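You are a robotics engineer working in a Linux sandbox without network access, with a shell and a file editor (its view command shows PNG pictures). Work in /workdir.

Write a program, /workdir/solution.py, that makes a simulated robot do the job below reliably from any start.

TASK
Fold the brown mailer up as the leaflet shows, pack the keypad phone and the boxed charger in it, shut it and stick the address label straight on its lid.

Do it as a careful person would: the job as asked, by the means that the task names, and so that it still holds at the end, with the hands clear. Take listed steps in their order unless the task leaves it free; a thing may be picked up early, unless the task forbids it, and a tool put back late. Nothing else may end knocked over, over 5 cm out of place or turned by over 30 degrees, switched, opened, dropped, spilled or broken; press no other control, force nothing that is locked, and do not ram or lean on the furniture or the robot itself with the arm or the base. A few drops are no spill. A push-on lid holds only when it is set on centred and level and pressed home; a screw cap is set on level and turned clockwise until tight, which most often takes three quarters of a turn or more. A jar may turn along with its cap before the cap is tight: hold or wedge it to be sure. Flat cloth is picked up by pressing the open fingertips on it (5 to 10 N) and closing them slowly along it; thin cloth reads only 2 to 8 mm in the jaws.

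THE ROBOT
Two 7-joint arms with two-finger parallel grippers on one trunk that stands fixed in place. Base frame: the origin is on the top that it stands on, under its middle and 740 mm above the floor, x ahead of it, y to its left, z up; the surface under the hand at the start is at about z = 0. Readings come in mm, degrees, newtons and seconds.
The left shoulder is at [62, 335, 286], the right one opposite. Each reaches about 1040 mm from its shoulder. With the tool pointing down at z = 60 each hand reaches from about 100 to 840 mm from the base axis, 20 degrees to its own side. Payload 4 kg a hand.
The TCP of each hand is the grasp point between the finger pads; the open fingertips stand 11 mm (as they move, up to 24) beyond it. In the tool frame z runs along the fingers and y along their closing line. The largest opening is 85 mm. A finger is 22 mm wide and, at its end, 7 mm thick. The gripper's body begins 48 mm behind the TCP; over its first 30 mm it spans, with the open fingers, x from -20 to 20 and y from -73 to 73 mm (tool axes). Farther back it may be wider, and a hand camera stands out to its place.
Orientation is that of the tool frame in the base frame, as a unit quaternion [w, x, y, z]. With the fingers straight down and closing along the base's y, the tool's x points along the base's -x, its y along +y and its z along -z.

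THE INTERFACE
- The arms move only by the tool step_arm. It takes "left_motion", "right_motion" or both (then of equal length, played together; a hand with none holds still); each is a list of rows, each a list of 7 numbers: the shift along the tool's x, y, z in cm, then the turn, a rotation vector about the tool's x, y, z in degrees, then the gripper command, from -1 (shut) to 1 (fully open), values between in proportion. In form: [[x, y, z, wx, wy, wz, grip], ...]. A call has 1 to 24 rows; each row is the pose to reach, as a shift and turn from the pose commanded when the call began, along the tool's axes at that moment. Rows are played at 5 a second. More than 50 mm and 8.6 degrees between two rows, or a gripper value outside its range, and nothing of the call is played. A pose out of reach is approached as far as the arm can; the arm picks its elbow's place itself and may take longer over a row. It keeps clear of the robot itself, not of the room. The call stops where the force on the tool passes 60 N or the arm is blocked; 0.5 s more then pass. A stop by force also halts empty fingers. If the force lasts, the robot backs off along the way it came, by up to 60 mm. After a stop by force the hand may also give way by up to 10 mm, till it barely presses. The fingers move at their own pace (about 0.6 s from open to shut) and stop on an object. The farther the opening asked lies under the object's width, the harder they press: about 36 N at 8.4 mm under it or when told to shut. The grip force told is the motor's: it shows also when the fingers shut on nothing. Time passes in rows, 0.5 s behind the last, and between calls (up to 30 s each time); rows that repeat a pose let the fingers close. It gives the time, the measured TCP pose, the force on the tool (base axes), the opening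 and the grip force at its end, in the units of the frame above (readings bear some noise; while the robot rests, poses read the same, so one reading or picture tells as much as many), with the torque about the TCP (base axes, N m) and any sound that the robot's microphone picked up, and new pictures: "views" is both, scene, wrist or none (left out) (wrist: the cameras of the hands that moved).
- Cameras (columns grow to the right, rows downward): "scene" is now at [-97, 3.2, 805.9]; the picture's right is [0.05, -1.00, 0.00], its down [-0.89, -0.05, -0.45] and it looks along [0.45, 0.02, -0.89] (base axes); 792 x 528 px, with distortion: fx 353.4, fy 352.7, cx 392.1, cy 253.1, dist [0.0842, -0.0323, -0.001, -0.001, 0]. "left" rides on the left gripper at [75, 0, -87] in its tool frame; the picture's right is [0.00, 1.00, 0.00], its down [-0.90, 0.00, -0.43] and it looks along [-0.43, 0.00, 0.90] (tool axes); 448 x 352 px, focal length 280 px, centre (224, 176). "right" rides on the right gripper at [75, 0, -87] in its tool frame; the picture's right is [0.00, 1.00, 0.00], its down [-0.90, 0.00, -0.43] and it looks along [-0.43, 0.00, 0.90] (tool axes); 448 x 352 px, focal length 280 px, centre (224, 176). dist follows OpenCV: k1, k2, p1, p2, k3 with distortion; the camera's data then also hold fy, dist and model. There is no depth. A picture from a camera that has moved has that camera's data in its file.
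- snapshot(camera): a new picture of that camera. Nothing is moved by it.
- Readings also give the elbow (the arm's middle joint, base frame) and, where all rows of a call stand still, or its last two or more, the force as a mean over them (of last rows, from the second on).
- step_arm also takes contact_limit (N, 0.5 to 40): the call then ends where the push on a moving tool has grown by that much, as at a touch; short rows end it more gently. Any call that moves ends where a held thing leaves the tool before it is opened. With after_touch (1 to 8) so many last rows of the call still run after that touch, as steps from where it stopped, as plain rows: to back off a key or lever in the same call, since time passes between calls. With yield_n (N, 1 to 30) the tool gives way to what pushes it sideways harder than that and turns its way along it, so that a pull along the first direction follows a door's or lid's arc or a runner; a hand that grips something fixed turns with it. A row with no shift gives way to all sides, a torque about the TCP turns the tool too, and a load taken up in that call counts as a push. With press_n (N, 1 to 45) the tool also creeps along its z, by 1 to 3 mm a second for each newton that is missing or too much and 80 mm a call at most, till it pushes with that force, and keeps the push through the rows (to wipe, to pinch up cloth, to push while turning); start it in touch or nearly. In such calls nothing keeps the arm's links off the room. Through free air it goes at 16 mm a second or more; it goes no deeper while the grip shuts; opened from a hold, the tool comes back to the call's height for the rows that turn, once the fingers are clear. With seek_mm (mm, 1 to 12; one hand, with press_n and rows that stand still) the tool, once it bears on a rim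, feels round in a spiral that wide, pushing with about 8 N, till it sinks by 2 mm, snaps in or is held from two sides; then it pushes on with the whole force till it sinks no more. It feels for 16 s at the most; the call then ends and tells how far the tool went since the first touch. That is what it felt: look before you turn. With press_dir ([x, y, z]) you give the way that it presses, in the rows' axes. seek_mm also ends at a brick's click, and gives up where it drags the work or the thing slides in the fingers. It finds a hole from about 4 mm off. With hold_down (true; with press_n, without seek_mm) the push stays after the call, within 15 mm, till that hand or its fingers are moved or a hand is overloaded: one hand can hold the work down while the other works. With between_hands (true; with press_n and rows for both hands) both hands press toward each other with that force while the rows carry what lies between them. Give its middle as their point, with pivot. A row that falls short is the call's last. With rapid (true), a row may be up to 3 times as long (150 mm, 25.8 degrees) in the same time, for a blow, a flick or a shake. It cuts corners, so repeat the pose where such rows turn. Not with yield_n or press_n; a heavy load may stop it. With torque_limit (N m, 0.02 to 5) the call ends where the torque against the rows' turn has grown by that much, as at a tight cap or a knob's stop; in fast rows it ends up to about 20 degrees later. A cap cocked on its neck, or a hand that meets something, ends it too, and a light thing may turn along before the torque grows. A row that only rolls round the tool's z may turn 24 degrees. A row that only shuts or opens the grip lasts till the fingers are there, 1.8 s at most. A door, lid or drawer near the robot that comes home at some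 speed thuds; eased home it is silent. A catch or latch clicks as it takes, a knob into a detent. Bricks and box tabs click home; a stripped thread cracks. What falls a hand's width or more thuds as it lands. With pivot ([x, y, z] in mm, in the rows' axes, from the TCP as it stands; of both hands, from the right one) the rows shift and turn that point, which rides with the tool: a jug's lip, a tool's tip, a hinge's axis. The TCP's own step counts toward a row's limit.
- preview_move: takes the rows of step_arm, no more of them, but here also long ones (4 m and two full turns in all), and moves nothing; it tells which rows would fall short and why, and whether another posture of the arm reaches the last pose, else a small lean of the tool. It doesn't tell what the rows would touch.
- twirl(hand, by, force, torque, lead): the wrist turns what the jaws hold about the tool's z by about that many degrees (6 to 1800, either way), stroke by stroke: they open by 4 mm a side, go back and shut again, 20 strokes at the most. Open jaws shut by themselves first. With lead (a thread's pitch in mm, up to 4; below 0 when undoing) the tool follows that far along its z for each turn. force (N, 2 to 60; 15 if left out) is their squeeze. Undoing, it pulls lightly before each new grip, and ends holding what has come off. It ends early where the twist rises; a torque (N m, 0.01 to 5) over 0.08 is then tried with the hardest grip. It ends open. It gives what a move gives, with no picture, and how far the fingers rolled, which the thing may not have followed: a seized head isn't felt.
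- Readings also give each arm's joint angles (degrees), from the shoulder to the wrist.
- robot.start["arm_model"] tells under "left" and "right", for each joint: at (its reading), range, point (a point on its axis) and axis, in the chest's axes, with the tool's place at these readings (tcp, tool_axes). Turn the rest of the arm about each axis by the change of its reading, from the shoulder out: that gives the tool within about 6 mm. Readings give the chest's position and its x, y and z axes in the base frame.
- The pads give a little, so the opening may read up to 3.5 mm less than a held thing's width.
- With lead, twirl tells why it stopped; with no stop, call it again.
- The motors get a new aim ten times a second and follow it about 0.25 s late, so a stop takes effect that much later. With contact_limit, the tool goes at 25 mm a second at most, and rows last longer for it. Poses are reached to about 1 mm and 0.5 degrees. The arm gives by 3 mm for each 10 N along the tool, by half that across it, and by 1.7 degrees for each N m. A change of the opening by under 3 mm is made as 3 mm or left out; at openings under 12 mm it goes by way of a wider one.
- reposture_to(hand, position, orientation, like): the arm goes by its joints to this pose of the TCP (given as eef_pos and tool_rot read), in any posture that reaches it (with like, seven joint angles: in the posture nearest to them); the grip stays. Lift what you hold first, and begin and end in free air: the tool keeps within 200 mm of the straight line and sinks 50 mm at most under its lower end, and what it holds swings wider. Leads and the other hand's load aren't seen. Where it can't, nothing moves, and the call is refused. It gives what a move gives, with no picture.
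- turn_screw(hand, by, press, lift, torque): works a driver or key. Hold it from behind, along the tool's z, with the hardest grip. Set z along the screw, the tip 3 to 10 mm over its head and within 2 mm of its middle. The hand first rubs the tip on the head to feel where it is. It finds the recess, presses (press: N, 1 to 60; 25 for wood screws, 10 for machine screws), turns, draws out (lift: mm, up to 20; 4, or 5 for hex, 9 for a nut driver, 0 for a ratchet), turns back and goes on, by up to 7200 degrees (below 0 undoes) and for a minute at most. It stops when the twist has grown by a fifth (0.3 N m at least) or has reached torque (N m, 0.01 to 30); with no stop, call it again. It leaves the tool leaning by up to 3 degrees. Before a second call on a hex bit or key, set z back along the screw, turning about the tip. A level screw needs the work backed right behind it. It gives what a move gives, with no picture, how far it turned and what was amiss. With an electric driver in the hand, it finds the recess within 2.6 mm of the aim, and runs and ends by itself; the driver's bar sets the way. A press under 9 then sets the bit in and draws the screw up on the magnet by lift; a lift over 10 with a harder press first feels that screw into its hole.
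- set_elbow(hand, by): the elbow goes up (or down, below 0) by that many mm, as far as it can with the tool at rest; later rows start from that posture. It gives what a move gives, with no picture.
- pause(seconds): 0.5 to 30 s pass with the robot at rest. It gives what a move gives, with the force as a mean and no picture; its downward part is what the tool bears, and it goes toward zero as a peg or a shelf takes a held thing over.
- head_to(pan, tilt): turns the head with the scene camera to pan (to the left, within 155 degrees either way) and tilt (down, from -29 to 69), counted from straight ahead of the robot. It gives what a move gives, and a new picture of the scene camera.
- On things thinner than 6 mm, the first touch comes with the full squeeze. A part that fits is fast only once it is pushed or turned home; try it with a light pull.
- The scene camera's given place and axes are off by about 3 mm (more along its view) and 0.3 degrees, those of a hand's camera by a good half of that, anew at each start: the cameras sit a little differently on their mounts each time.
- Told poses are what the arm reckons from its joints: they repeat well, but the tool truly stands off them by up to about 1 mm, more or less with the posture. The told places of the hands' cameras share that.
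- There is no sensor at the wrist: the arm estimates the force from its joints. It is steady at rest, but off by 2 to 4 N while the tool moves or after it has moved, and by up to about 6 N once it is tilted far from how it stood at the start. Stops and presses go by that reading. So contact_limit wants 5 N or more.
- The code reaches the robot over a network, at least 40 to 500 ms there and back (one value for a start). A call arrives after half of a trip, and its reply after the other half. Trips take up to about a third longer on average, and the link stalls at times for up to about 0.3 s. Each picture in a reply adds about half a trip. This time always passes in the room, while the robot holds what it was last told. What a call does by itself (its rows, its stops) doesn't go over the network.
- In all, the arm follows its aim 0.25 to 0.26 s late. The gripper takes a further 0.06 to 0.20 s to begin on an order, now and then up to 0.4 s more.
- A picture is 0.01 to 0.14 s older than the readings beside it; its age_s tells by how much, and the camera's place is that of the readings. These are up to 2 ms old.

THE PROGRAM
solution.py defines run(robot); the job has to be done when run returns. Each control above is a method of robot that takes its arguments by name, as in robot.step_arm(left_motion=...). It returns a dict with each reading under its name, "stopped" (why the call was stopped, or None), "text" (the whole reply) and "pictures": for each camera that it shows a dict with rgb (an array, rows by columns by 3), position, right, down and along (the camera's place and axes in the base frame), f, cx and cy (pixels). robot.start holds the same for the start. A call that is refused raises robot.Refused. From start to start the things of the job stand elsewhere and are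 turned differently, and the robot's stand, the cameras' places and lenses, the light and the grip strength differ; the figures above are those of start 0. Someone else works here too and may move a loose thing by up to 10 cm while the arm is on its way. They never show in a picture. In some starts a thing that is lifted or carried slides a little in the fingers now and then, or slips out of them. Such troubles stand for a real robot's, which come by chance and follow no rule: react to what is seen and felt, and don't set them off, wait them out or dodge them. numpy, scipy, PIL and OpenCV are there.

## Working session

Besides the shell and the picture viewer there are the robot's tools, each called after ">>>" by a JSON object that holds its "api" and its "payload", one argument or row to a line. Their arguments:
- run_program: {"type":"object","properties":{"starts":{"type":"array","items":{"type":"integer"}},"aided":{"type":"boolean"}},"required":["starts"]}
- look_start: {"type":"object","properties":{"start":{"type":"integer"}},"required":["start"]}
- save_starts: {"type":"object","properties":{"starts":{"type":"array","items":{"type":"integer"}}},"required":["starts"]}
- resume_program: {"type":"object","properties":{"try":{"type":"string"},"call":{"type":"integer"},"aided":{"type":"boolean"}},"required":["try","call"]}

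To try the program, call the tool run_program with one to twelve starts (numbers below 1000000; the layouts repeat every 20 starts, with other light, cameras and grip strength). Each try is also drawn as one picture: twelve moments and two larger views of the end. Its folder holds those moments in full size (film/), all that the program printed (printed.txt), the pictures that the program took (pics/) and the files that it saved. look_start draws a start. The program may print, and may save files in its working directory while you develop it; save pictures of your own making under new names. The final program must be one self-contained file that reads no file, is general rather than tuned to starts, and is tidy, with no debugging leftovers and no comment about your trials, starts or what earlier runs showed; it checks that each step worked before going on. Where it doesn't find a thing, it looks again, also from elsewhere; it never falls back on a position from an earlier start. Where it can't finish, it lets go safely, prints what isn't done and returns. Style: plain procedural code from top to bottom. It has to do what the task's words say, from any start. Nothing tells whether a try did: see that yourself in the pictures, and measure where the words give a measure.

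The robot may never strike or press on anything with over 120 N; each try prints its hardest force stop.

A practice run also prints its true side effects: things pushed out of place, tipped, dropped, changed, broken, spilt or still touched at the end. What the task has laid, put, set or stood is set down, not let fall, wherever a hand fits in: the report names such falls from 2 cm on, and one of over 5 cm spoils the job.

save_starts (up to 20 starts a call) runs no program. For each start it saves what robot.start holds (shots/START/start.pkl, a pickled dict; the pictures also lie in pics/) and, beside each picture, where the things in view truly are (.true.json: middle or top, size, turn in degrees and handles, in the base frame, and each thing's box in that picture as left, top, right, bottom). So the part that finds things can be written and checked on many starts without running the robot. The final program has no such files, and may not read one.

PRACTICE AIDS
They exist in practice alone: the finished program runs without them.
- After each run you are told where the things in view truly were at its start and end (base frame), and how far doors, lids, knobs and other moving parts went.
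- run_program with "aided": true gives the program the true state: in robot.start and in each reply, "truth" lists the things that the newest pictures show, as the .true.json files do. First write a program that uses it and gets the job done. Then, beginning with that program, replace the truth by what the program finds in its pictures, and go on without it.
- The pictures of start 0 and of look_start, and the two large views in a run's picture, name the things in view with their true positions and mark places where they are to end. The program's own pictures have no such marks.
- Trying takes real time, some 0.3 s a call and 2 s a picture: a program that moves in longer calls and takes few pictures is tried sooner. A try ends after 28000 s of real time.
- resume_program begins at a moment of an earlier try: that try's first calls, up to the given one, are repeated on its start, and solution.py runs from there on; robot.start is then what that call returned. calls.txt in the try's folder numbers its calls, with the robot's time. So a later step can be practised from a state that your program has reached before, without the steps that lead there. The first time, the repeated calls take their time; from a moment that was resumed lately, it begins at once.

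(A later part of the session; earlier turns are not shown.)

```bash
cd /workdir && cat dev/p4_fold.py
```

```text
# ------------------------------------------------- holding and sliding the card

FRONT, BACK = -90, 90
WALL_REST = 80
ENDS = {"front wall": (-54, -1, 63), "flap": (221.4, 1, 57.6)}
ORIGINS = grid((365, 15), (195, 345), 15)


def box(pose):
    """A pose in the mailer's frame, in the base frame."""
    return on(state["box"], pose)


def angle(panel):
    return state["folds"].get(panel, 0)


def hand_at(side):
    return "left" if side > 0 else "right"


def half_extent(direction, R):
    """How far the shut fingertips reach out from their middle in a direction."""
    return 11 * abs(direction @ R[:, 0]) + 6 * abs(direction @ R[:, 1])


def approach(goals):
    """Bring hands to poses in the mailer's frame, and look whether it still lies where it did."""
    if len(goals) == 1:
        make_way(*[(hand, [box(pose)]) for hand, pose in goals.items()][0])
    before = state["box"]
    travel({hand: box(pose) for hand, pose in goals.items()})
    locate(*goals)
    check(np.hypot(*vec(*before[:2]) - state["box"][:2]) < 15, "the mailer has moved")


def hold_pose(u, v, R, gap=0):
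    return tips([u, v, 3 + gap + half_extent(UP, R)], R)


def hold(hand, u, v, R, newtons=35):
    """Press the card down on the table with the shut fingertips."""
    touch = box(hold_pose(u, v, R))
    give = touch[1] @ np.diag([0.25, 0.25, 0.43]) @ touch[1].T @ -UP
    move({hand: [touch, shifted(touch, give * newtons)]}, mm=12)
    missing = newtons - force(hand)[2]
    if abs(missing) > 8:
        move({hand: [shifted(aim(hand), give * np.clip(missing, -15, 25))]}, mm=6)
    check(force(hand)[2] > newtons / 2, "the holding hand found no support")


def let_go(hand):
    move({hand: [shifted(aim(hand), UP * 26)]}, mm=13)


def end_grip(name, opening, z=28):
    v, way, _ = ENDS[name]
    return tips([0, v + way * min(5, opening), z], tool(0), opening)


def pinch(hand, astride, shut):
    """Come down astride a wall and shut the fingers on it."""
    move({hand: [shifted(astride, -astride[1][:, 2] * 55), astride, opened(shut, astride[2])]}, mm=30)
    move({hand: [shut]})
    check(1 < width(hand) < 6, "the fingers did not close on the card")


def outline(folds):
    """Points round the card, with the room for fingers at its sides."""
    return np.concatenate([mailer((0, 0, 0), folds)[:, 24::4].reshape(-1, 3), [(0, -66, 0)]])


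def plan_slide(goal, points, handle):
    """The hand and the row of spots through which the mailer slides best to a goal."""
    start, origins, options = state["box"], ORIGINS, []
    hops = ((origins[:, None] - origins) ** 2).sum(-1) / 40
    for hand, low in (("left", -215), ("right", -125)):
        first = (start[2] - low) % 360 + low
        yaws = np.r_[[first] * 3, np.linspace(first, goal[2], int(abs(goal[2] - first) // 15) + 4), [goal[2]] * 3]
        stances = [{hand: end_grip(handle, 0, z)} for z in (28, 100)]
        cost, links = ((origins[:, :2] - start[:2]) ** 2).sum(1) / 40, []
        for yaw in yaws:
            fixed, things = (room_at(origins, yaw, points, stances, solids) for solids in (furniture(), loose_solids()))
            cost = cost + np.maximum(0, 25 - fixed) ** 2 * 4 + np.clip(20 - things, 0, 30) ** 2 / 4
            links.append((cost + hops).argmin(1))
            reached, cost = cost, (cost + hops).min(1)
        reached = reached + ((origins[:, :2] - goal[:2]) ** 2).sum(1) / 40
        index = [reached.argmin()]
        for link in links[-2::-1]:
            index.insert(0, link[index[0]])
        ends = min(clearance({hand: on(spot, stance[hand])}, furniture()) for spot in (start, goal) for stance in stances)
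        spots = [(*origins[i, :2], yaw) for i, yaw in zip(index, yaws)] + [goal]
        options.append((reached.min() + max(0, 15 - ends) ** 2 * 20, hand, spots))
    return min(options)[1:]


def slide(goal, fingertips):
    """Take the mailer by an upright end and slide it to a spot, clearing the way and the place for the fingertips."""
    handle, points = "front wall" if "front wall" in state["folds"] else "flap", outline(state["folds"])
    hand, spots = plan_slide(goal, points, handle)
    make_room(np.concatenate([placed(spot, points) for spot in spots] + [placed(goal, fingertips)]))
    make_way(hand, [box(end_grip(handle, 0))] + [on(spot, end_grip(handle, 0)) for spot in spots])
    approach({hand: end_grip(handle, 40, 85)})
    pinch(hand, box(end_grip(handle, 40)), box(end_grip(handle, 0)))
    state["load"] = "mailer"
    move({hand: [on(spot, end_grip(handle, 0, 29)) for spot in spots]}, mm=30, degrees=4)
    state.update(box=goal, load=None)
    move({hand: [opened(aim(hand), 36)]})
    move({hand: [box(end_grip(handle, 36, 100))]})
    locate(hand)


def arrange(yaw, stances, other_room=lambda origins, yaw: 99):
    """Unless the mailer lies near a yaw with room for the card and the hands' stances, slide it to where it does."""
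    def room(origins, yaw):
        return np.minimum(room_at(origins, yaw, points, stances, furniture()), other_room(origins, yaw))

    points, options = outline(state["folds"]), []
    fingertips = [pose[0] for stance in stances for pose in stance.values()]
    for swerve in range(-40, 31, 10):
        fixed, things = room(ORIGINS, yaw + swerve), room_at(ORIGINS, yaw + swerve, points, stances, loose_solids())
        score = np.minimum(fixed, 30) + 0.15 * np.clip(things, -20, 25) - abs(swerve) / 5
        score -= np.linalg.norm(ORIGINS - [400, 0, 0], axis=1) / 40
        options.append((score.max(), fixed[score.argmax()], (*ORIGINS[score.argmax(), :2], yaw + swerve)))
    _, best, goal = max(options)
    swerve = wrap(state["box"][2] - yaw)
    if -45 < swerve < 35 and room(vec([*state["box"][:2], 0]), yaw + swerve) > min(15, best - 8):
        make_room(placed(state["box"], np.r_[points, fingertips]))
    else:
        slide(goal, fingertips)


# ------------------------------------------------------- the ends and the lid

def pusher(hinge, out, degrees, length, overlap, R, opening=0, y=0):
    """The pose in which a fingertip bears on the outside of a panel that stands at an angle."""
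    c, s = cos_sin(degrees)
    along, normal, finger = out * c + UP * s, out * s - UP * c, -R[:, 2]
    edge = hinge + along * length + normal * 1.5
    if finger @ normal < 0:
        across = unit(out - finger * (out @ finger))
        point = edge - finger * overlap + across * half_extent(across, R)
    else:
        point = edge - along * overlap + normal * half_extent(normal, R)
    point[2] = max(point[2], 1.5 + half_extent(UP, R))
    return tips(point, R, opening, y)


def on_edge(hinge, out, degrees, radius, R):
    """The pose in which the fingertips' inner corner is on an arc round a crease."""
    c, s = cos_sin(degrees)
    return tips(hinge * [1, 1, 0] + out * (half_extent(out, R) + radius * c) + UP * (radius * s - 2 + half_extent(UP, R)), R)


def peel(hand, hinge, out, length, R):
    """Lift a flat panel by the friction on its edge, till its crease takes a set. Tells whether the edge held."""
    def at(degrees, squeeze):
        return box(on_edge(hinge, out, degrees, length - squeeze, R))

    def push():
        return (force(hand) - slack) @ yawed(state["box"][2]) @ out

    move({hand: [shifted(at(0, -12), UP * 25), shifted(at(0, -9), UP * 4), at(0, -9)]}, mm=25)
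    slack = force(hand)
    move({hand: [at(0, -1), at(0, 8), at(0, 8)]}, mm=12)
    squeeze = 8 + np.clip((15 - push()) / 2.3, -2, 6)
    move({hand: [at(degrees, squeeze) for degrees in range(0, 51, 5)]}, mm=7)
    held = push() > 6
    move({hand: [at(50, -20)]}, mm=15)
    return held


def scoop(hand, hinge, out, length, R, last, overlap=12, dwell=6):
    """Get under a panel that is off the table, push it over to an angle and let the crease set."""
    clear = hinge + out * (length + 24)
    way = [raised(tips(clear, R), aim(hand)[0][2]), tips(clear + UP * (2 + half_extent(UP, R)), R)]
    way += [pusher(hinge, out, a, length, overlap, R) for a in [*range(10, last - 5, 15), last]]
    move({hand: [box(pose) for pose in way]})
    pause(dwell)
    move({hand: [box(pusher(hinge, out, a, length, overlap, R)) for a in np.linspace(last, last / 2, 5)[1:]]})


def plan_end(name):
    """Choose hands, places and leans for raising an end panel wherever the blank lies."""
    v, way, length = ENDS[name]
    out, options = vec(0, way, 0), []
    for u in (-62, -28, 28, 62):
        hinge = vec(u, v, 1.5)
        holds = [(u, v - 78 * way, tool(camera, 32 * cos_sin(toward)[0], -32 * way * cos_sin(toward)[1]))
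                 for toward in (20, 55, 90, 125, 160) for camera in range(0, 360, 30)]
        holding = stacked([box(hold_pose(*h)) for h in holds])
        for worker, camera, lean in product(HANDS, (FRONT, BACK, 0, 180), (0, 20)):
            upright, leaning = tool(camera), tool(camera, 0, lean * way)
            work = [on_edge(hinge, out, 0, length + 12, upright), on_edge(hinge, out, 50, length - 10, upright)]
            work += [pusher(hinge, out, a, length, 12, leaning) for a in (50, 141)]
            work.append(tips(hinge + out * (length + 24), leaning))
            poses = {worker: stacked(map(box, work), 1), OTHER[worker]: holding}
            room = clearance(poses, furniture() + loose_solids()).min(0)
            rolls = abs(wrap(camera + state["box"][2])) + np.degrees(np.arccos(holding[1][0, :, 0, 0]))
            score = np.minimum(room, 25) - rolls / 20
            options.append((score.max(), worker, hinge, upright, leaning, holds[score.argmax()]))
    return max(options, key=lambda option: option[0])


def raise_end(name):
    """Stand up the front wall or the tuck flap, while the other hand holds the blank down."""
    if name in state["folds"]:
        return
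    _, worker, hinge, upright, leaning, holding = plan_end(name)
    holder, out, length = OTHER[worker], vec(0, ENDS[name][1], 0), ENDS[name][2]
    approach({holder: hold_pose(*holding, gap=15), worker: shifted(on_edge(hinge, out, 0, length + 15, upright), UP * 45)})
    hold(holder, *holding)
    check(any(peel(worker, hinge, out, length, upright) for _ in range(3)), f"the {name} did not come up")
    state["pending"] = {name: WALL_REST}
    scoop(worker, hinge, out, length, leaning, 141)
    let_go(holder)
    move({worker: [raised(aim(worker), 120)]})
    confirm(worker)


def raise_first_end():
    if not state["folds"]:
        raise_end(max(ENDS, key=lambda name: plan_end(name)[0]))


def raise_second_end():
    """Lay the blank with its lid to the left, and raise the end that still lies flat."""
    stances = [{"left": pusher(vec(0, 54, 1.5), vec(0, 1, 0), 0, 195, 0, tool(0, 0, 25))},
               {"left": end_grip("flap", 0), "right": hold_pose(0, 0, tool(0, 0, -10))}]
    for name, (v, way, length) in ENDS.items():
        hinge, out, hand, R = vec(-28, v, 1.5), vec(0, way, 0), hand_at(way), tool(0, 0, 10 * way)
        if name not in state["folds"]:
            stances += [{hand: pose, OTHER[hand]: hold_pose(-28, v - 78 * way, tool(-60 * way, 0, -32 * way))} for pose in (
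                tips(hinge + out * (length + 24), R), pusher(hinge, out, 141, length, 12, R))]
    arrange(0, stances)
    for name in ENDS:
        raise_end(name)


def raise_lid():
    """Lift the lid by its tuck flap till the back wall's crease sets, then push it up from below."""
    def lifted(degrees):
        c, s = cos_sin(degrees)
        R = tool(0, 0, -degrees / 2.5)
        return box(tips(hinge + vec(0, c, s) * 167.4 - R[:, 2] * 26.5, R))

    if "back wall" in state["folds"]:
        return
    hinge, out, holding = vec(0, 54, 1.5), vec(0, 1, 0), (0, 0, tool(0, 0, -10))
    approach({"right": hold_pose(*holding, gap=15), "left": end_grip("flap", 40, 95)})
    hold("right", *holding, 25)
    pinch("left", box(end_grip("flap", 40)), lifted(0))
    move({"left": [lifted(a) for a in (10, 20, 30, 40, 40, 40, 40, 30, 18)]})
    check(width("left") > 1, "the flap slipped")
    move({"left": [opened(lifted(18), 36), shifted(opened(lifted(18), 36), UP * 50)]})
    move({"left": [box(tips([0, 262, 115], tool(0, 0, 25)))]})
    state["pending"] = {"back wall": 32}
    scoop("left", hinge, out, 169, tool(0, 0, 25), 70, overlap=14, dwell=3)
    let_go("right")
    move({"left": [box(tips([0, 250, 170], tool(0, 0, 10)))]})
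    confirm(*HANDS)


def fold_back_wall():
    """Push lid and back wall over from behind, so that they spring back to upright."""
    if angle("back wall") > 60:
        return
    holding, R, hinge, out = (185, 15, tool(FRONT, 25)), tool(FRONT, -12), vec(-25, 54, 1.5), vec(0, 1, 0)
    behind, low = pusher(hinge, out, 25, 190, 22, R), pusher(hinge, out, 134, 168, 116, R)
    over = [pusher(hinge, out, a, 168, 22, R) for a in (35, 50, 65, 80, 95, 110, 125, 135)]
    arrange(90, [{"left": hold_pose(*holding), "right": pose} for pose in (behind, high(behind), low, over[-1])])
    approach({"left": hold_pose(*holding, gap=15), "right": behind})
    hold("left", *holding, 30)
    state["pending"] = {"back wall": WALL_REST}
    move({"right": [box(pose) for pose in over + [low, shifted(low, vec(0, -3, -12))]]}, mm=25)
    pause(10)
    back = [pusher(hinge, out, a, 168, 22, R) for a in (130, 110, 95, 82, 70)]
    move({"right": [box(pose) for pose in [low, *back, tips([hinge[0], 130, 215], R)]]}, mm=35)
    let_go("left")
    confirm(*HANDS)


# ------------------------------------------------------------------ the sides

def front_grip(side, opening=0, z=28):
    """The grip on the front wall that leaves room for work on one side."""
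    return tips([-32 * side, -54 - min(5, opening), z], tool(90 + 90 * side, -20 * side), opening)


def tilted_grip(side):
    """That grip leaned so that the wall's crease is slack, and lifted so that a side comes off the table."""
    hinge = vec(-32 * side, -54, 1.5)
    relaxed = swung(front_grip(side), hinge, [1, 0, 0], 16)
    return relaxed, shifted(swung(relaxed, hinge, [0, 1, 0], -3 * side), UP * 24)


def ear_pusher(side, end, degrees, R):
    """The pose in which the fingertips bear on an ear (end: -1 front, 1 back) folded in by an angle."""
    c, s = cos_sin(WALL_REST if end > 0 else 90)
    upward, inward, outward = vec(0, end * c, s), vec(0, -end * s, c), vec(side, 0, 0)
    c, s = cos_sin(degrees)
    along, normal = outward * c + inward * s, outward * s - inward * c
    return tips(vec(94.8 * side, 54 * end, 1.5) + upward * (11 + half_extent(UP, R)) + along * 34
                + normal * (1.5 + half_extent(normal, R)), R)


def look_at_side(side):
    """Stand the working hand beside the mailer, and make sure from there that the pending fold has set."""
    fly({hand_at(side): [box(tips([190 * side, -15, 100], tool(FRONT)))]})
    confirm(*HANDS)


def fold_ear(side, end):
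    hand, name = hand_at(side), ("back ear" if end > 0 else "front ear", side)
    if name in state["folds"]:
        return
    R = tool(FRONT, 48 * side, -8) if end > 0 else tool(FRONT, 12 * side, 0)
    start = shifted(ear_pusher(side, end, 0, R), vec(0, 14 * end, 0))
    outside = shifted(start, vec(45 * side, 0, 5))
    beside = shifted(outside, vec(0, -75 * end, 15))
    fly({hand: [box(beside)]})
    state["pending"] = {name: 90}
    way = [outside, start] + [ear_pusher(side, end, a, R) for a in range(0, 161, 20)]
    move({hand: [box(pose) for pose in way]}, mm=25)
    pause(4)
    move({hand: [box(ear_pusher(side, end, a, R)) for a in (135, 110, 85)] + [box(beside)]}, mm=25)
    look_at_side(side)


def roller(side, rise, bend, lean, opening=0):
    """The pose in which the inner finger bears on an inner wall, bent by an angle against the risen outer wall."""
    out, R = vec(side, 0, 0), tool(FRONT, lean * side, -8)
    hinge = vec(98.2 * side, -4, 1.5) + (out * cos_sin(rise)[0] + UP * cos_sin(rise)[1]) * 63.1
    return pusher(hinge, out, rise + bend, 67, 18, R, opening, y=opening / 2 * np.sign(R[:, 1] @ -out))


def astride(side, inner, outer, z):
    """The pose with the pads at these distances from the mailer's middle, either side of a side wall."""
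    return tips([(inner + outer) / 2 * side, -4, z], tool(FRONT, 0, -8), outer - inner)


def raise_side(side):
    """Lift the mailer a little, put a finger under a side wall and push that up till its creases set."""
    if ("outer", side) in state["folds"]:
        return
    hand, holder, (relaxed, lifted) = hand_at(side), hand_at(-side), tilted_grip(side)
    under = tips([223 * side, -4, 7], tool(FRONT, 35 * side))
    fly({hand: [box(shifted(under, vec(35 * side, 0, z))) for z in (40, 0)]})
    move({holder: [box(pose) for pose in (front_grip(side), relaxed, lifted)]}, mm=10, degrees=5)
    check(width(holder) > 1, "the front wall slipped")
    move({hand: [box(under)]}, mm=15)
    move({holder: [box(pose) for pose in (relaxed, front_grip(side), front_grip(side, z=20))]}, mm=10, degrees=5)
    state["pending"] = {("outer", side): 25}
    steps = (4, 20, 35), (14, 26, 35), (28, 32, 35), (42, 38, 30), (58, 42, 22)
    move({hand: [box(roller(side, *step)) for step in steps]}, mm=20)
    pause(2)
    move({hand: [box(pose) for pose in (roller(side, 40, 30, 22), tips([250 * side, 0, 100], tool(FRONT, 22 * side)))]}, mm=30)
    look_at_side(side)


def nudge_back_wall(side):
    """Push the lid's wing from behind, so that the back wall stands as upright as its crease lets it."""
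    hand, R = hand_at(side), tool(FRONT, 20 * side)
    fly({hand: [box(tips([u * side, v, 128], R)) for u, v in ((215, 60), (200, 140), (112, 140))]})
    move({hand: [box(tips([112 * side, v, 128], R)) for v in (56, 56, 110)]}, mm=18)
    fly({hand: [box(tips([u * side, v, 128], R)) for u, v in ((200, 125), (215, 60))]})
    state["folds"]["back wall"] = 82


def roll_side(side):
    """Raise an outer wall over the ears, roll its inner wall down against it and press its tabs into their slots."""
    hand, clicks = hand_at(side), state["clicks"]
    fly({hand: [box(tips([250 * side, 0, z], tool(FRONT, 25 * side))) for z in (110, 35)]})
    steps = (20, 15, 25), (32, 25, 25), (46, 35, 25), (60, 40, 20), (72, 42, 14, 20), (84, 44, 7, 40), (93, 48, 0, 62)
    move({hand: [box(roller(side, *step)) for step in steps]}, mm=25)
    move({hand: [box(roller(side, 93, bend, 0, 62)) for bend in (66, 82)]}, mm=10)
    inward = (53, 113, 59), (54, 104, 49), (60, 102, 38), (69, 101, 29), (77, 100, 24)
    for steps in (inward, [(82, 101, 28)] * 2, [(94.7, 94.7, 31)]):
        move({hand: [box(astride(side, *step)) for step in steps]}, mm=6, may_stop=True)
    rolled = width(hand) < 12
    move({hand: [box(astride(side, 82, 108, 29))]})
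    move({hand: [box(astride(side, 82, 108, 78)), box(astride(side, 95, 95, 78))]})
    if rolled:
        move({hand: [box(astride(side, 95, 95, z)) for z in (78, 70)]})
        move({hand: [box(astride(side, 95, 95, 52))]}, mm=5)
        move({hand: [box(astride(side, 95, 95, 85))]}, mm=16)
    check(state["clicks"] > clicks, "the side wall's tabs did not click home")
    state["folds"].update({("outer", side): 90, ("top", side): 87, ("inner", side): 92, "front wall": 90, "back wall": 88})
    look_at_side(side)


def wing_pusher(side, u, ahead, opening):
    """The pose in which the front finger's pad is so far ahead of the upright lid, at the height of its wings."""
    c, s = cos_sin(WALL_REST + 3)
    R = turn([1, 0, 0], WALL_REST + 3 - 90) @ tool(90 - 90 * side, 55 * side)
    return tips(vec(u * side, 54, 1.5) + vec(0, c, s) * 112 + vec(0, -s, c) * (ahead - opening / 2), R, opening)


def fold_wing(side):
    """Sweep a lid wing forward and in, and squeeze it against the lid till its crease sets."""
    hand = hand_at(side)
    if ("wing", side) in state["folds"]:
        return
    travel({hand: box(wing_pusher(side, 175, -25, 0))})
    state["pending"] = {("wing", side): 95}
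    steps = (124, -25, 0), (124, 0, 0), (122, 22, 25), (114, 38, 55), (100, 42, 72), (82, 40, 72), (68, 34, 64), (56, 24, 44)
    move({hand: [box(wing_pusher(side, *step)) for step in steps]}, mm=12)
    move({hand: [box(wing_pusher(side, 55, 11.5, 13))]}, mm=3, may_stop=True)
    pause(4)
    move({hand: [box(wing_pusher(side, *step)) for step in ((58, 26, 46), (80, 34, 56), (175, 34, 56))]}, mm=25)
    confirm(*HANDS)


def bend_lid_back(side):
    """Push the lid back by the edge of its flap, out of the way of the packing."""
    hand, R = hand_at(side), tool(90 - 90 * side, 15 * side)
    travel({hand: box(tips([170 * side, -5, 200], R))})
    state["pending"] = {"lid": -23}
    fly({hand: [box(tips([40 * side, -5, z], R)) for z in (200, 160)]})
    move({hand: [box(tips([40 * side, v, 166], R)) for v in (20, 105)]}, mm=15)
    pause(4)
    move({hand: [box(tips([40 * side, 30, z], R)) for z in (166, 220)]}, mm=25)
    confirm(*HANDS)


def fold_side(side):
    """With one hand holding the front wall, fold a side's ears, its wall and its lid wing."""
    hand, holder = hand_at(side), hand_at(-side)
    work = [tips([u * side, v, z], tool(FRONT, lean * side)) for u, v, z, lean in (
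        (258, -4, 7, 35), (175, -75, 20, 12), (175, 70, 25, 48), (175, 0, 40, 48), (200, 140, 128, 20), (250, 0, 110, 25),
        (85, -4, 90, 0), (60, -45, 20, 12), (125, -75, 20, 12))]
    work += [wing_pusher(side, 175, -25, 0), high(wing_pusher(side, 175, -25, 0)), wing_pusher(side, 56, 24, 44),
             tips([40 * side, 0, 220], tool(90 - 90 * side, 15 * side))]
    held = [front_grip(side, z=20), front_grip(side, z=200), tilted_grip(side)[1]]
    arrange(90, [{hand: pose} for pose in work] + [{holder: pose} for pose in held])
    approach({holder: front_grip(side, 40, 85), hand: tips([190 * side, -15, 100], tool(FRONT))})
    pinch(holder, box(front_grip(side, 40)), box(front_grip(side)))
    move({holder: [box(front_grip(side, z=19))]}, mm=5)
    state["folds"]["front wall"] = 90
    locate(*HANDS)
    if ("inner", side) not in state["folds"]:
        fold_ear(side, -1)
        fold_ear(side, 1)
        raise_side(side)
        if ("inner", -side) not in state["folds"]:
            nudge_back_wall(side)
        roll_side(side)
    fold_wing(side)
    if ("wing", -side) in state["folds"] and angle("lid") > -12:
        bend_lid_back(side)
    move({holder: [box(front_grip(side))]})
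    move({holder: [opened(aim(holder), 30)]})
    move({holder: [shifted(aim(holder), -aim(holder)[1][:, 2] * 70)]})
```

```bash
cd /workdir && cat dev/p5_pack.py dev/p6_label.py dev/p7_run.py
```

```text
# -------------------------------------------------------------------- packing

SPANS = {"phone": 47, "charger": 74}


def grip_on(name, flip=0, lean=0, opening=0):
    """A grip in a thing's own frame: the phone across its width near one end, the charger across its length."""
    point, R = (vec(-30, 0, 8), tool(0)) if name == "phone" else (vec(0, 0, 10), tool(90))
    return on((0, 0, flip), tips(point, turn(R[:, 1], lean) @ R, opening or SPANS[name]))


def best_grip(name, hands, leans):
    """The room for the best grip on a loose thing, and its hand, flip and lean."""
    top = mailer((0, 0, 0), state["folds"])[..., 2].max()
    solids = furniture() + loose_solids(but=name)
    solids.append(block((*placed(state["box"], [0, 30, 0])[:2], state["box"][2]), (200, 180, top)))
    options = []
    for hand, flip, lean in product(hands, (0, 180), leans):
        pose = on(state[name], grip_on(name, flip, lean))
        room = clearance({hand: stacked([pose, raised(pose, 100), high(pose)])}, solids).min()
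        options.append((min(room, 20) - abs(lean) / 5 - abs(wrap(azimuth(pose) - 45)) / 25 + 4 * HANDS[hand], room, hand, flip, lean))
    return max(options)[1:]


def find_loose(name):
    if name not in state:
        seek(name, (340, 200), (290, 520))


def pick(name, hand, flip, lean):
    """Look at a thing from close above, grip it and lift it."""
    wide = grip_on(name, flip, lean, min(85, SPANS[name] + 30))
    make_way(hand, [on(state[name], wide)])
    travel({hand: raised(on(state[name], wide), 100)})
    before = state.pop(name)
    spot = find(name, look(hand), before, (30, 30))
    check(spot, f"the {name} is not where it was")
    state[name] = spot = (*spot[:2], before[2] + wrap(spot[2] - before[2], 180))
    check(abs(spot[2] - before[2]) < 25, f"the {name} has turned")
    move({hand: [raised(on(spot, wide), z) for z in (100, 65)]}, mm=30)
    del state[name]
    move({hand: [on(spot, wide)]}, mm=8, contact_limit=12)
    grip = opened(on(spot, grip_on(name, flip, lean)), SPANS[name] - 7)
    move({hand: [grip]})
    check(abs(width(hand) - SPANS[name]) < 4, f"the fingers did not close on the {name}")
    state.update(load=name, source=(hand, grip))
    move({hand: [shifted(grip, UP * 30)]}, mm=15)


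def set_down(hand, pose, opening):
    """Lower what a hand carries till it touches and let go of it. Tells how far above the pose that was."""
    check(width(hand) > SPANS[state["load"]] - 4, f"the {state['load']} slipped")
    move({hand: [opened(shifted(pose, -UP), aim(hand)[2])]}, mm=8, contact_limit=8, may_stop=True)
    check(aim(hand)[0][2] < pose[0][2] + 9, f"the {state['load']} met something on its way down")
    state["load"] = None
    move({hand: [opened(aim(hand), opening)]})


def put(name, hand, grip):
    """Stand what a hand carries on the table."""
    travel({hand: opened(shifted(grip, UP * 25), aim(hand)[2])})
    set_down(hand, grip, min(85, SPANS[name] + 20))
    move({hand: [raised(aim(hand), 100)]}, mm=25)


def park(name, keep_clear):
    """Move a loose thing to where it is clear of some points and the left hand can take it from above."""
    _, hand, flip, lean = best_grip(name, HANDS, (0, -20, 20, -35, 35))
    grip, origins, options = grip_on(name, flip, lean), grid((370, 200), (220, 440), 20), []
    solids = furniture() + loose_solids(but=name)
    keep_clear = np.r_[keep_clear[::3], placed((410, 45, 90), outline({}))] * [1, 1, 0]
    free = np.linalg.norm(origins[:, None] - keep_clear, axis=2).min(1)
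    free = np.minimum(free, within(state["mat"], origins)[:, 0] + 470)
    points = prism(oblong(-SIZES[name][0] / 2, SIZES[name][0] / 2, -45, 45), 0, 0)[:24:2]
    for yaw in range(0, 360, 30):
        room = room_at(origins, yaw, points, [{hand: grip}, {hand: high(grip)}, {"left": grip_on(name, flip)}], solids)
        score = 2 * np.minimum(room, 25) + np.minimum(free - 80, 30) + np.minimum(origins[:, 1], 500) / 20
        score -= np.linalg.norm(origins[:, :2] - state[name][:2], axis=1) / 60 + abs(wrap(yaw - state[name][2])) / 40
        options.append((score.max(), (*origins[score.argmax(), :2], yaw)))
    spot = max(options)[1]
    pick(name, hand, flip, lean)
    make_way(hand, [on(spot, grip)])
    put(name, hand, on(spot, grip))
    state[name] = spot


def make_room(points):
    """Put the phone and the charger aside where they lie near any of these points."""
    for name in SIZES:
        if name not in state["packed"]:
            find_loose(name)
            if distance(points * [1, 1, 0], [block(state[name], SIZES[name])]).min() < 15:
                park(name, points)


def lies_inside(name):
    """Whether a thing was last seen flat within the mailer's walls."""
    a, b = SIZES[name][0] / 2, SIZES[name][1] / 2
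    corners = within(state["box"], placed(state[name], [(*corner, 0) for corner in oblong(-a, a, -b, b)]))
    return (abs(corners[:, :2]) < (95, 58)).all()


def fetch(name):
    """Take a thing in the left hand, from above."""
    if best_grip(name, ["left"], [0])[0] < 3:
        park(name, placed(state["box"], grid((0, 30), (150, 150), 30)))
    make_way("left", [box(grip_on("phone")), box(grip_on("charger", 180))])
    pick(name, *best_grip(name, ["left"], [0])[1:])


def look_inside(name):
    spot = find(name, look("left"), state["box"], (48, 48))
    check(spot, f"the {name} does not show in the mailer")
    state[name] = spot
    check(lies_inside(name), f"the {name} is not inside the mailer")


def pack_phone():
    """Lay the phone in the mailer and push it against the back wall."""
    find_loose("phone")
    if not lies_inside("phone"):
        fetch("phone")
        down = opened(swung(shifted(grip_on("phone"), vec(0, 1, 3.5)), vec(56, 0, 3), [0, 1, 0], 8), aim("left")[2])
        funnel = [shifted(raised(down, 130), vec(0, v, z)) for v, z in ((-38, -10), (-22, -32), (0, -48))]
        approach({"left": shifted(funnel[0], vec(150, 0, 10))})
        move({"left": [box(pose) for pose in funnel]})
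        set_down("left", box(down), 52)
        move({"left": [box(opened(pose, 52)) for pose in funnel[::-1]]}, mm=20)
    state.pop("phone", None)
    travel({"left": box(tips([0, -37, 110], tool(FRONT)))})
    look_inside("phone")
    u, v, _ = within(state["box"], [*state["phone"][:2], 0])
    if v < 24:
        move({"left": [box(tips([u, -37, z], tool(FRONT, 0, 11))) for z in (75, 9)]}, mm=15)
        move({"left": [box(tips([u, -3.5, 9], tool(FRONT)))]}, mm=6)
        move({"left": [box(tips([u, v, z], tool(FRONT))) for v, z in ((-15, 12), (-15, 80), (-37, 110))]}, mm=25)
        look_inside("phone")
    check(within(state["box"], [*state["phone"][:2], 0])[1] > 21, "the phone leaves no room for the charger")
    state["packed"].append("phone")


def pack_charger():
    """Lay the charger in the mailer, in front of the phone."""
    find_loose("charger")
    if not lies_inside("charger"):
        fetch("charger")
        down = opened(shifted(grip_on("charger", 180), vec(0, -20.5, 3.5)), aim("left")[2])
        approach({"left": shifted(raised(down, 130), vec(150, -15, 0))})
        move({"left": [box(raised(down, z)) for z in (130, 100)]})
        set_down("left", box(down), 82)
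        move({"left": [raised(aim("left"), 130)]}, mm=20)
        look_inside("charger")
    state["packed"].append("charger")


# ------------------------------------------------------------------- shutting

def closer(lid, flap, lean, behind=35, opening=None):
    """The pose with one fingertip on the lid, so far behind its front edge, and the other on the tuck flap.

    lid is the lid's angle from upright and flap the tuck flap's angle against it."""
    (c, s), (cf, sf), R = cos_sin(lid), cos_sin(lid + flap), tool(0, 0, -lean)
    corner = vec(-25, 54, 64.6) + vec(0, -s, c) * 104.4
    on_lid = corner - vec(0, -s, c) * behind + vec(0, c, s) * 1.5
    forward = R[:, 1] * -np.sign(R[1, 1])
    if opening is None:
        opening = ((corner - on_lid) @ vec(0, cf, sf) + 1.5) / (forward @ vec(0, cf, sf))
    return tips(on_lid + forward * opening / 2, R, opening)


RIM_HOLD = tips([99.7, -5, 66], tool(FRONT, 35))
BEHIND_LID = shifted(closer(-28, 82, -22, 22, 85), vec(0, 12, 0))


def arrange_for_packing():
    """Bring the mailer to where it can be packed, shut and labelled."""
    def label_room(origins, yaw):
        return np.max([lay[0] for lay in label_lays(origins, yaw, picks)], axis=0) + max(0, 30 - picks[0][0])

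    picks = label_picks()
    stances = [{"left": pose} for pose in (grip_on("phone"), high(grip_on("phone")), tips([150, -37, 110], tool(FRONT)))]
    stances += [{"left": RIM_HOLD, "right": pose}
                for pose in (BEHIND_LID, high(BEHIND_LID), closer(43, 82, -32, 50), closer(77, 117, 24, 50))]
    arrange(90, stances, label_room)


def tuck_lid():
    """Bring the lid down with one finger, while the other bends the tuck flap in behind the front wall."""
    way = [closer(lid, 82, lean, behind, 85) for lid, lean, behind in
           ((-15, -22, 25), (0, -22, 30), (15, -24, 37), (30, -27, 44), (43, -32, 50))]
    move({"right": [box(pose) for pose in [BEHIND_LID, *way, closer(43, 82, -32, 50, 65)]]}, mm=15)
    for flap, lean in ((82, -17), (100, -12), (117, -8)):
        move({"right": [box(closer(43, flap, lean, 50))]}, mm=10, degrees=4)
    for lid, lean in ((56, 5), (68, 16), (77, 24)):
        move({"right": [box(closer(lid, 117, lean, 50))]}, mm=5)
    for lid, lean, behind, opening in ((79, 12, 50, 60), (81, 0, 48, 64), (86, -10, 40, 55), (92, -10, 25, 40)):
        move({"right": [box(closer(lid, 90, lean, behind, opening))]}, mm=6)
    move({"right": [shifted(aim("right"), -UP * 8)]}, mm=3)
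    move({"right": [box(tips([-25, -42, 125], tool(0)))]}, mm=20)


def shut():
    """Tuck the lid in and press it home till it stays."""
    approach({"left": shifted(RIM_HOLD, vec(12, 0, 20)), "right": shifted(BEHIND_LID, vec(0, 20, 70))})
    move({"left": [box(RIM_HOLD), box(shifted(RIM_HOLD, vec(-3, 0, -12)))]}, mm=6)
    if angle("lid") < 70:
        tuck_lid()
    state["pending"] = {"lid": 90, "flap": 89}
    move({"right": [box(tips([-25, -42, z], tool(0))) for z in (125, 100)]})
    move({"right": [box(tips([-25, -42, z], tool(0))) for z in (62, 50)]}, mm=4)
    pause(10)
    move({"right": [box(tips([-25, -42, 130], tool(0)))]}, mm=15)
    move({"left": [box(shifted(RIM_HOLD, vec(50, 0, 40)))]}, mm=20)
    confirm(*HANDS)
    check(angle("lid") > 86, "the lid stands ajar")


# ------------------------------------------------------------------ the label

LABEL_PLACE = 8


def corner_grip(style, lean, height, rise=0, back=0, deeper=0, opening=0):
    """A pose, in the label's frame, for the pinch on a corner of its free edge.

    The corner is bent up so that the hand leans by lean; the rest of the label rises by rise from its far edge.
    The under finger stands back from the corner by back, and deeper along it."""
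    corner, camera, skew = style
    R = turn([1, 0, 0], lean) @ turn([0, 1, 0], skew * corner) @ tool(camera)
    (c, s), (cr, sr), slant = cos_sin(lean), cos_sin(rise), cos_sin(skew)[1]
    bend = vec(corner * (40 - 10 * slant), 46 - 61.3 * cr, height + 61.3 * sr)
    return tips(bend + vec(0, -s, c) * (8 + 11 * slant - deeper) + vec(0, c, s) * (opening / 2 - back), R, opening)


def scoop_corner(style, lean):
    """The way down in front of the label's free edge and up under its corner."""
    deeper = max(0, 20 - 30.7 * cos_sin(lean)[1])
    steps = (40, -35, 56), (40, deeper, 56), (26, deeper, 44), (16, deeper / 4, 28), (6, 0, 13), (0, 0, 0)
    return [on(state["label"], corner_grip(style, lean, FEEDER_TOP, 0, *step)) for step in steps]


def label_picks():
    """The hands, styles and leans in which the label is best taken from its feeder, each with its score."""
    def score(lean):
        way = scoop_corner(style, lean)
        room = clearance({hand: stacked(way + [raised(way[0], 200)])}, furniture(feeder=False)).min()
        return min(room, 40) - abs(lean - 35) / 5

    picks = []
    for hand, *style in product(HANDS, (-1, 1), (0, 180), (0, 15, 30, 45, 60)):
        lean = max((25, 35, 45, 55), key=score)
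        picks.append((score(lean) - style[2] / 10, hand, style, lean))
    return sorted(picks, reverse=True)[:8]


def label_lays(origins, yaw, picks):
    """Every way of taking and laying the label, with its score for a mailer at each of many origins."""
    lays = []
    for (score, hand, style, lean), flip, laying in product(picks, (0, 180), (20, 30)):
        laid, hanging = corner_grip(style, laying, LID_TOP), corner_grip(style, laying, LID_TOP + 45, 90 - laying)
        poses = [on((LABEL_PLACE, 0, flip), pose) for pose in (laid, hanging, shifted(laid, vec(0, -40, 50)))]
        room = room_at(origins, yaw, vec([0, 0, 0]), [{hand: pose} for pose in poses], furniture())
        lays.append((np.minimum(score, room) + (score + np.minimum(room, 40) + laying / 2 - 60) / 10, hand, style, lean, flip, laying))
    return lays


def look_at_label(views):
    spot = find("label", views, state["label"], (30, 30))
    if spot is None or abs(wrap(spot[2] - state["label"][2])) > 20:
        seek("label", (300, -320), (260, 300))
        raise Trouble("the label was not where it had been")
    state["label"] = spot


def peel_label(hand, style, lean):
    """Pinch a corner of the label and roll it about its far side till the feeder lets go of it."""
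    above = perch(hand, state["label"][:2])
    make_way(hand, [above, *scoop_corner(style, lean)])
    travel({hand: above})
    look_at_label(look(hand))
    way = scoop_corner(style, lean)
    travel({hand: way[0]})
    move({hand: way[1:-1]}, mm=6)
    move({hand: way[-1:]})
    check(width(hand) > 0.1, "the fingers did not close on the label")
    slack, far_edge = force(hand), placed(state["label"], [-55 * style[0], 0, FEEDER_TOP])
    axis = yawed(state["label"][2]) @ vec(0, -style[0], 0)
    for degrees in (1.5, 3, 4.5, 6, 9):
        move({hand: [swung(way[-1], far_edge, axis, degrees)]}, mm=3)
    check(np.linalg.norm(force(hand) - slack) < 9, "the feeder did not let go of the label")
    state["load"] = "label"
    move({hand: [shifted(way[-1], UP * 45), raised(way[-1], 200)]}, mm=25)


def lay_label():
    """Take the label from its feeder and let it down on the lid, from its far edge to the pinched corner."""
    def lowered(rise, sink=0):
        return on((LABEL_PLACE, 0, flip), corner_grip(style, laying, LID_TOP - sink, rise))

    if state["load"] != "label":
        lays = label_lays(vec([*state["box"][:2], 0]), state["box"][2], label_picks())
        state["lay"] = max(lays, key=lambda lay: lay[0])[1:]
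        peel_label(*state["lay"][:3])
    hand, style, _, flip, laying = state["lay"]
    make_way(hand, [box(lowered(0))])
    travel({hand: box(shifted(lowered(90 - laying), UP * 30))})
    locate(*HANDS)
    check(width(hand) > 0.1, "the label slipped")
    state["load"] = None
    move({hand: [box(shifted(lowered(90 - laying), UP * 10))]})
    move({hand: [box(lowered(rise)) for rise in np.linspace(90 - laying, 0, 8)] + [box(lowered(0, 2.5))]}, mm=6)
    move({hand: [opened(aim(hand), 14)]})
    move({hand: [shifted(aim(hand), yawed(state["box"][2] + flip) @ vec(0, -40, 20))]}, mm=5)


def press_label():
    """Press the label down at nine points, and see that it lies straight and wholly on the lid."""
    def seen():
        travel({hand: box(tips([LABEL_PLACE, 0, 150], R))})
        spot = find("stuck label", look(hand), state["box"], (40, 40))
        check(spot, "the label does not show on the lid")
        return (*within(state["box"], [*spot[:2], 0])[:2], wrap(spot[2] - state["box"][2], 180))

    hand, R = max(product(HANDS, map(tool, (FRONT, 0, 180))), key=lambda option: min(
        30, clearance({option[0]: stacked([box(tips([u, v, 70], option[1])) for u in (-40, 50) for v in (-35, 35)])},
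                      furniture()).min()) + 5 * (option[0] == state["lay"][0]) + 5 * box(tips(UP, option[1]))[1][0, 0])
    make_way(hand, [box(tips([LABEL_PLACE, 0, 70], R))])
    spot = seen()
    for point in placed(spot, grid((0, 0), (37, 37), 37) * [1, 0.83, 0]):
        heights = 100, LID_TOP + 6, LID_TOP + point[1] / 24 - 6, LID_TOP + point[1] / 24 - 6, 100
        move({hand: [box(tips(point + UP * z, R)) for z in heights]}, mm=15)
    u, v, yaw = seen()
    state["labelled"] = abs(yaw) < 5 and abs(u) < 30 and abs(v) < 8


# -------------------------------------------------------------------- the job

def wake(robot):
    state.clear()
    state.update(robot=robot, reading=robot.start, folds={}, pending={}, packed=[], load=None, clicks=0, labelled=False)
    state["aim"] = {hand: (*measured(hand), min(85, width(hand))) for hand in HANDS}
    state["grey"] = {camera: white_balance(picture) for camera, picture in robot.start["pictures"].items()}
    state["mount"] = {camera: np.zeros(3) for camera in state["grey"]}
    for hand in HANDS:
        aim_camera(hand, robot.start["pictures"][hand])


def find_mat(views):
    """The spots that the nearly square mat may have, given that the table faces the robot."""
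    spot = find("mat", views, (400, 0), (160, 320))
    check(spot, "the mat was not found")
    return [(*spot[:2], yaw) for yaw in wrap(spot[2] + 90 * np.arange(4)) if abs(yaw) < 65]


def survey():
    """Find the walls from the mat, then the blank, the label, the phone and the charger."""
    if "walls" not in state:
        rooms = {mat: clearance(state["aim"], walls(mat), joints=False) for mat in find_mat(look(*HANDS, "scene"))}
        state["walls"] = [wall for mat, room in rooms.items() if room >= min(-20, max(rooms.values())) for wall in walls(mat)]
    rest()
    views = look(*HANDS, "scene")
    search_mailer(views)
    mats = find_mat(views)
    seek("label", (300, -320), (260, 300))
    state["mat"] = min(mats, key=lambda mat: within(mat, [*state["label"][:2], 0])[1])
    state["walls"] = walls(state["mat"])
    for name in SIZES:
        find_loose(name)


def withdraw():
    """Put back what is carried, open the fingers and draw them back. Only the label is kept in the hand."""
    if state["load"] in SIZES and width(state["source"][0]) > SPANS[state["load"]] - 4:
        put(state["load"], *state["source"])
    keeper = state["lay"][0] if state["load"] == "label" else None
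    if keeper is None or width(keeper) < 0.1:
        keeper = state["load"] = None
    for hand in sorted(HANDS, key=lambda hand: np.linalg.norm(force(hand))):
        if hand != keeper and high(aim(hand))[0][2] > aim(hand)[0][2] + 1:
            move({hand: [opened(aim(hand), min(85, width(hand) + 14) if width(hand) > 0.1 else 0)]}, may_stop=True)
            move({hand: [shifted(aim(hand), -aim(hand)[1][:, 2] * 75)]}, mm=20, may_stop=True)


def recover():
    """After a trouble: let go, and find the mailer afresh from above."""
    withdraw()
    if "mat" in state:
        if not state["load"]:
            rest()
        views = look(*HANDS, "scene")
        try:
            fit_mailer(views)
        except Trouble:
            search_mailer(views)


def attempt(step):
    for tries_left in range(4, -1, -1):
        try:
            if tries_left < 4:
                recover()
            return step()
        except Trouble as trouble:
            if not tries_left:
                raise
            print(f"Trying again: {trouble}")


STEPS = [("finding the things", survey), ("raising one end", raise_first_end), ("raising the other end", raise_second_end),
         ("raising the lid", raise_lid), ("folding the back wall", fold_back_wall),
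         ("folding one side", lambda: fold_side(-1)), ("folding the other side", lambda: fold_side(1)),
         ("placing the mailer", arrange_for_packing), ("packing the phone", pack_phone),
         ("packing the charger", pack_charger), ("shutting the lid", shut),
         ("laying the label", lay_label), ("pressing the label", press_label), ("clearing the hands", rest)]


def run(robot):
    wake(robot)
    for number, (_, step) in enumerate(STEPS):
        try:
            attempt(step)
        except Trouble as trouble:
            print(f"Stopped: {trouble}. Not done: {', '.join(name for name, _ in STEPS[number:])}.")
            try:
                withdraw()
            except Trouble as trouble:
                print(f"The hands could not be cleared: {trouble}.")
            return
    print("Done." if state["labelled"] else "Not done: the label is on the lid, but not straight within its edges.")
```

```bash
cd /workdir && cat dev/dbg.py dev/upto.sh dev/res.py dev/lg.sh tmp/off.py tmp/sub.py; ls runs | tail -20
```

```text
import sys,time,pickle,gzip,base64,builtins
np.set_printoptions(precision=1,suppress=True,linewidth=250)
LOG=open('log.txt','w'); TR={}; D={'n':0}
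def log(*a):
    LOG.write(' '.join(' '.join(str(x) for x in a).split())+'\n'); LOG.flush()
def print(*a): log('!!',*a); builtins.print(*a)
LOW={'call','move','fly','swing','cross','fly_if_apart','travel','pause','<lambda>','<genexpr>','who','approach','make_way','look','locate','confirm','fit_mailer','agrees','convincing','find','look_at_side'}
def who():
    f=sys._getframe(); tr=''
    while f.f_code.co_name in LOW:
        if f.f_code.co_name=='travel': tr='>'
        f=f.f_back
    return tr+f.f_code.co_name
def frozen(): return {k:({a:b for a,b in v.items() if a not in('pictures','text','truth')} if k=='reading' else v) for k,v in state.items() if k!='robot'}
_call=call
def call(control,**k):
    D['n']+=1; n=D['n']
    r=_call(control,**k)
    for e in r.get('truth') or []: TR[e['name'].replace('brown mailer ','')]=e; D.setdefault('fresh',set()).add(e['name'].replace('brown mailer ',''))
    if control=='snapshot':
        pickle.dump({**{k:v for k,v in r.items() if k!='text'},**frozen(),'who':who()},gzip.open(f"look{n:03d}.pkl",'wb',1)); return r
    extra=[l[:150] for l in r.get('text','').split('\n') if l and not l.startswith(('time','left_','right_','chest','head','left joints','right joints','stops so far','hardest'))]
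    s=f"m{n} {who()} t{r['time']:.0f}"
    for h in HANDS:
        if h+'_motion' in k or k.get('hand')==h:
            p,R=measured(h); b=state.get('box',(0,0,0)); s+=f" {h[0].upper()}{'~' if 'hand' in k else ''}{within(b,p+R[:,2]*reach(width(h))).round()} F{(force(h)@yawed(b[2])).round()} w{width(h)}"
    log(s.replace('. ',' ').replace('.]',']'))
    if extra: log(f'!! m{n}',who(),extra)
    return r
TN={'flap':'tuck flap','wing':'lid wing','outer':'outer wall','top':'wall top','inner':'inner wall'}
def tname(k): return TN.get(k,k) if isinstance(k,str) else ('right ' if k[1]>0 else 'left ')+TN.get(k[0],k[0])
def short(k): return ''.join(w[0] for w in tname(k).split()).upper()
def terr(spot,n,period=360):
    e=TR.get(n)
    return '' if not e else 'err'+str(vec(spot[0]-e['centre'][0],spot[1]-e['centre'][1],wrap(spot[2]-e['yaw'],period)))
_vote=brown_vote
def brown_vote(views,more,less=None):
    v=_vote(views,more,less); D['v']=D.get('v','')+f" {'A' if less is None else 'V'}{v:.2f}"; return v
_agrees=agrees
def agrees(views,parts,matches):
    D['v']=D.get('v','')+' '+'/'.join(f'{a}:{b}' for a,b in matches); return _agrees(views,parts,matches)
_fm=fit_mailer
def fit_mailer(views,*a):
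    D['v']=''
    try: _fm(views,*a)
    finally:
        fr=D.get('fresh',())
        log(f"L{D['n']}",who(),vec(*state['box']).round(),terr(state['box'],'brown mailer') if 'brown mailer' in fr else '',D['v'],' '.join(f"{short(k)}{v:.0f}"+(f"/{TR[tname(k)]['now']:.0f}" if tname(k) in fr and abs(TR[tname(k)]['now']-v)>3 else '') for k,v in state['folds'].items()),
          ' '.join(f"?{short(k)}={TR[tname(k)]['now']:.0f}" for k in PANELS if k not in state['folds'] and tname(k) in fr and abs(TR[tname(k)].get('now',0))>4)); D['fresh']=set()
_conv=convincing
def convincing(name,score,matches):
    D['c']=f"{score:.2f} "+'/'.join(f'{a}:{b}' for a,b in matches); return _conv(name,score,matches)
_find=find
def find(name,*a):
    r=_find(name,*a); log(f"F{D['n']}",who(),name,r and vec(*r).round(),D['c'],r and terr(r,{'phone':'keypad phone','charger':'boxed charger','label':'address label','stuck label':'address label'}.get(name),180)); return r
_slide=slide
def slide(goal,*a): log('== slide',vec(*goal)); _slide(goal,*a)
_attempt=attempt
def attempt(step):
    i=[s for _,s in ALL].index(step); log(f"== STEP {i} {ALL[i][0]} after call {D['n']}"); pickle.dump((D['n'],frozen()),open(f'state{i}.pkl','wb')); _attempt(step)
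ALL=list(STEPS)
#!/bin/bash
cd /workdir; echo "STEPS=ALL[:$1+1]" > dev/drv.py; dev/mk.sh dev/drv.py; python -c "import ast;ast.parse(open('solution.py').read())"
# res.py RUN FIRST [LAST] : build solution.py to resume a run at a step
import sys,pickle,base64,subprocess,glob
d=sorted(glob.glob(f'/workdir/runs/{sys.argv[1]}'))[-1]; i=int(sys.argv[2]); j=int(sys.argv[3]) if len(sys.argv)>3 else 99
raw=open(f'{d}/state{i}.pkl','rb').read(); n=pickle.loads(raw)[0]
open('/workdir/dev/drv.py','w').write(f'''
STEPS=ALL[{i}:{j+1}]
def wake(robot):
    D['n'],s=pickle.loads(base64.b64decode({base64.b64encode(raw)!r})); state.update(s,robot=robot)
''')
subprocess.run(['/workdir/dev/mk.sh','dev/drv.py',*sys.argv[4:]]); print('resume',d.split('/')[-1],'call',n)
#!/bin/bash
# lg.sh RUNGLOB [pattern]
for d in /workdir/runs/$1; do echo "#### $(basename $d)"; grep -E "${2:-^(!!|==|L|F)}" $d/log.txt | sed -E 's/\[ +/[/g; s/\.( |\])/\1/g; s/  +/ /g' | cut -c1-${3:-210}; done; date
import json,glob,pickle,re,time
exec(''.join(open(f).read() for f in sorted(glob.glob('/workdir/dev/p[0-8]_*.py'))))
np.set_printoptions(precision=1,suppress=True,linewidth=200)
STARTS=list(range(20))+[21,41,61,81,101]
def truth(s):
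    return {e['name']:e for f in glob.glob(f'/workdir/shots/{s}/pics/*.true.json') for e in json.load(open(f))['things']}
def tsp(T,n): return (*T[n]['centre'][:2],T[n]['yaw'])
def start(s,cal=True):
    st=pickle.load(open(f'/workdir/shots/{s}/start.pkl','rb')); P=st['pictures']
    state.clear(); state.update(reading=st,grey={c:white_balance(p) for c,p in P.items()},mount={c:np.zeros(3) for c in P})
    if cal:
        for h in HANDS: aim_camera(h,P[h])
    return P
def overlay(pic,view,parts,k=2,tint='brown'):
    im=np.ascontiguousarray(pic['rgb'][...,::-1]).copy()
    if 'dist' in pic:
        f=pic['f']; K=lambda fy:np.array([[f,0,pic['cx']-.5],[0,fy,pic['cy']-.5],[0,0,1]]); im=cv2.undistort(im,K(pic['fy']),np.array(pic['dist'],float),None,K(f))
    im=cv2.convertScaleAbs(im,alpha=min(2.2,220/np.percentile(im,97))); hid=np.isnan(view[tint]); im[hid]=im[hid]*.6+[70,0,0]
    im=cv2.resize(im,None,fx=k,fy=k,interpolation=cv2.INTER_CUBIC)
    m,e=silhouette(view,parts); px=pixels(view,parts.reshape(-1,3))
    for a,b in e: cv2.line(im,tuple(np.int32(((px[a]+.5)*k-.5)*16).tolist()),tuple(np.int32(((px[b]+.5)*k-.5)*16).tolist()),(0,0,255),1,cv2.LINE_AA,4)
    return im
def sheet(ims,cols):
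    ims=[cv2.resize(i,ims[0].shape[1::-1]) for i in ims]
    while len(ims)%cols: ims.append(ims[0]*0)
    cv2.imwrite('/workdir/tmp/a.png',np.vstack([np.hstack(ims[i:i+cols]) for i in range(0,len(ims),cols)]))
import gzip
MATS=[(324,0,-45),(436,84,0),(420,36,0),(384,-28,0),(428,28,0),(428,224,0),(432,-168,0),(400,68,-45),(440,24,0),(432,-68,0),(432,24,0),(432,-68,0),(440,-76,0),(428,-72,0),(428,-76,0),(440,24,0),(436,24,0),(432,-172,0),(428,-76,0),(440,124,0)]
def saved(f):
    r=pickle.load(gzip.open(f)); rd=r.get('reading') or {k:v for h in HANDS for k,v in ((h+'_tool_rot',[0,1,0,0]),(h+'_eef_pos',rest_pose(h)[0]),(h+'_width',0),(h+'_elbow',posture(h,*rest_pose(h)[:2])[1]))}; state.update(reading=rd,mount=r['mount'],grey=r['grey']); (c,p),=r['pictures'].items()
    return r,p,view_of(c,p)
def sub(f,*pairs):
    f='/workdir/dev/'+f+'.py'; s=open(f).read()
    for a,b in pairs:
        assert a in s,(f,a)
        s=s.replace(a,b)
    open(f,'w').write(s)
def cut(f,a,b,new=''):
    f='/workdir/dev/'+f+'.py'; s=open(f).read(); i=s.index(a); j=s.index(b,i) if b else len(s)
    open(f,'w').write(s[:i]+new+s[j:])
047_start15
047_start9
048_start0
048_start12
048_start16
048_start17
048_start18
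048_start2
048_start3
048_start5
048_start6
048_start7
049_start120
049_start121
049_start122
049_start123
049_start125
049_start126
049_start127
049_start130
```

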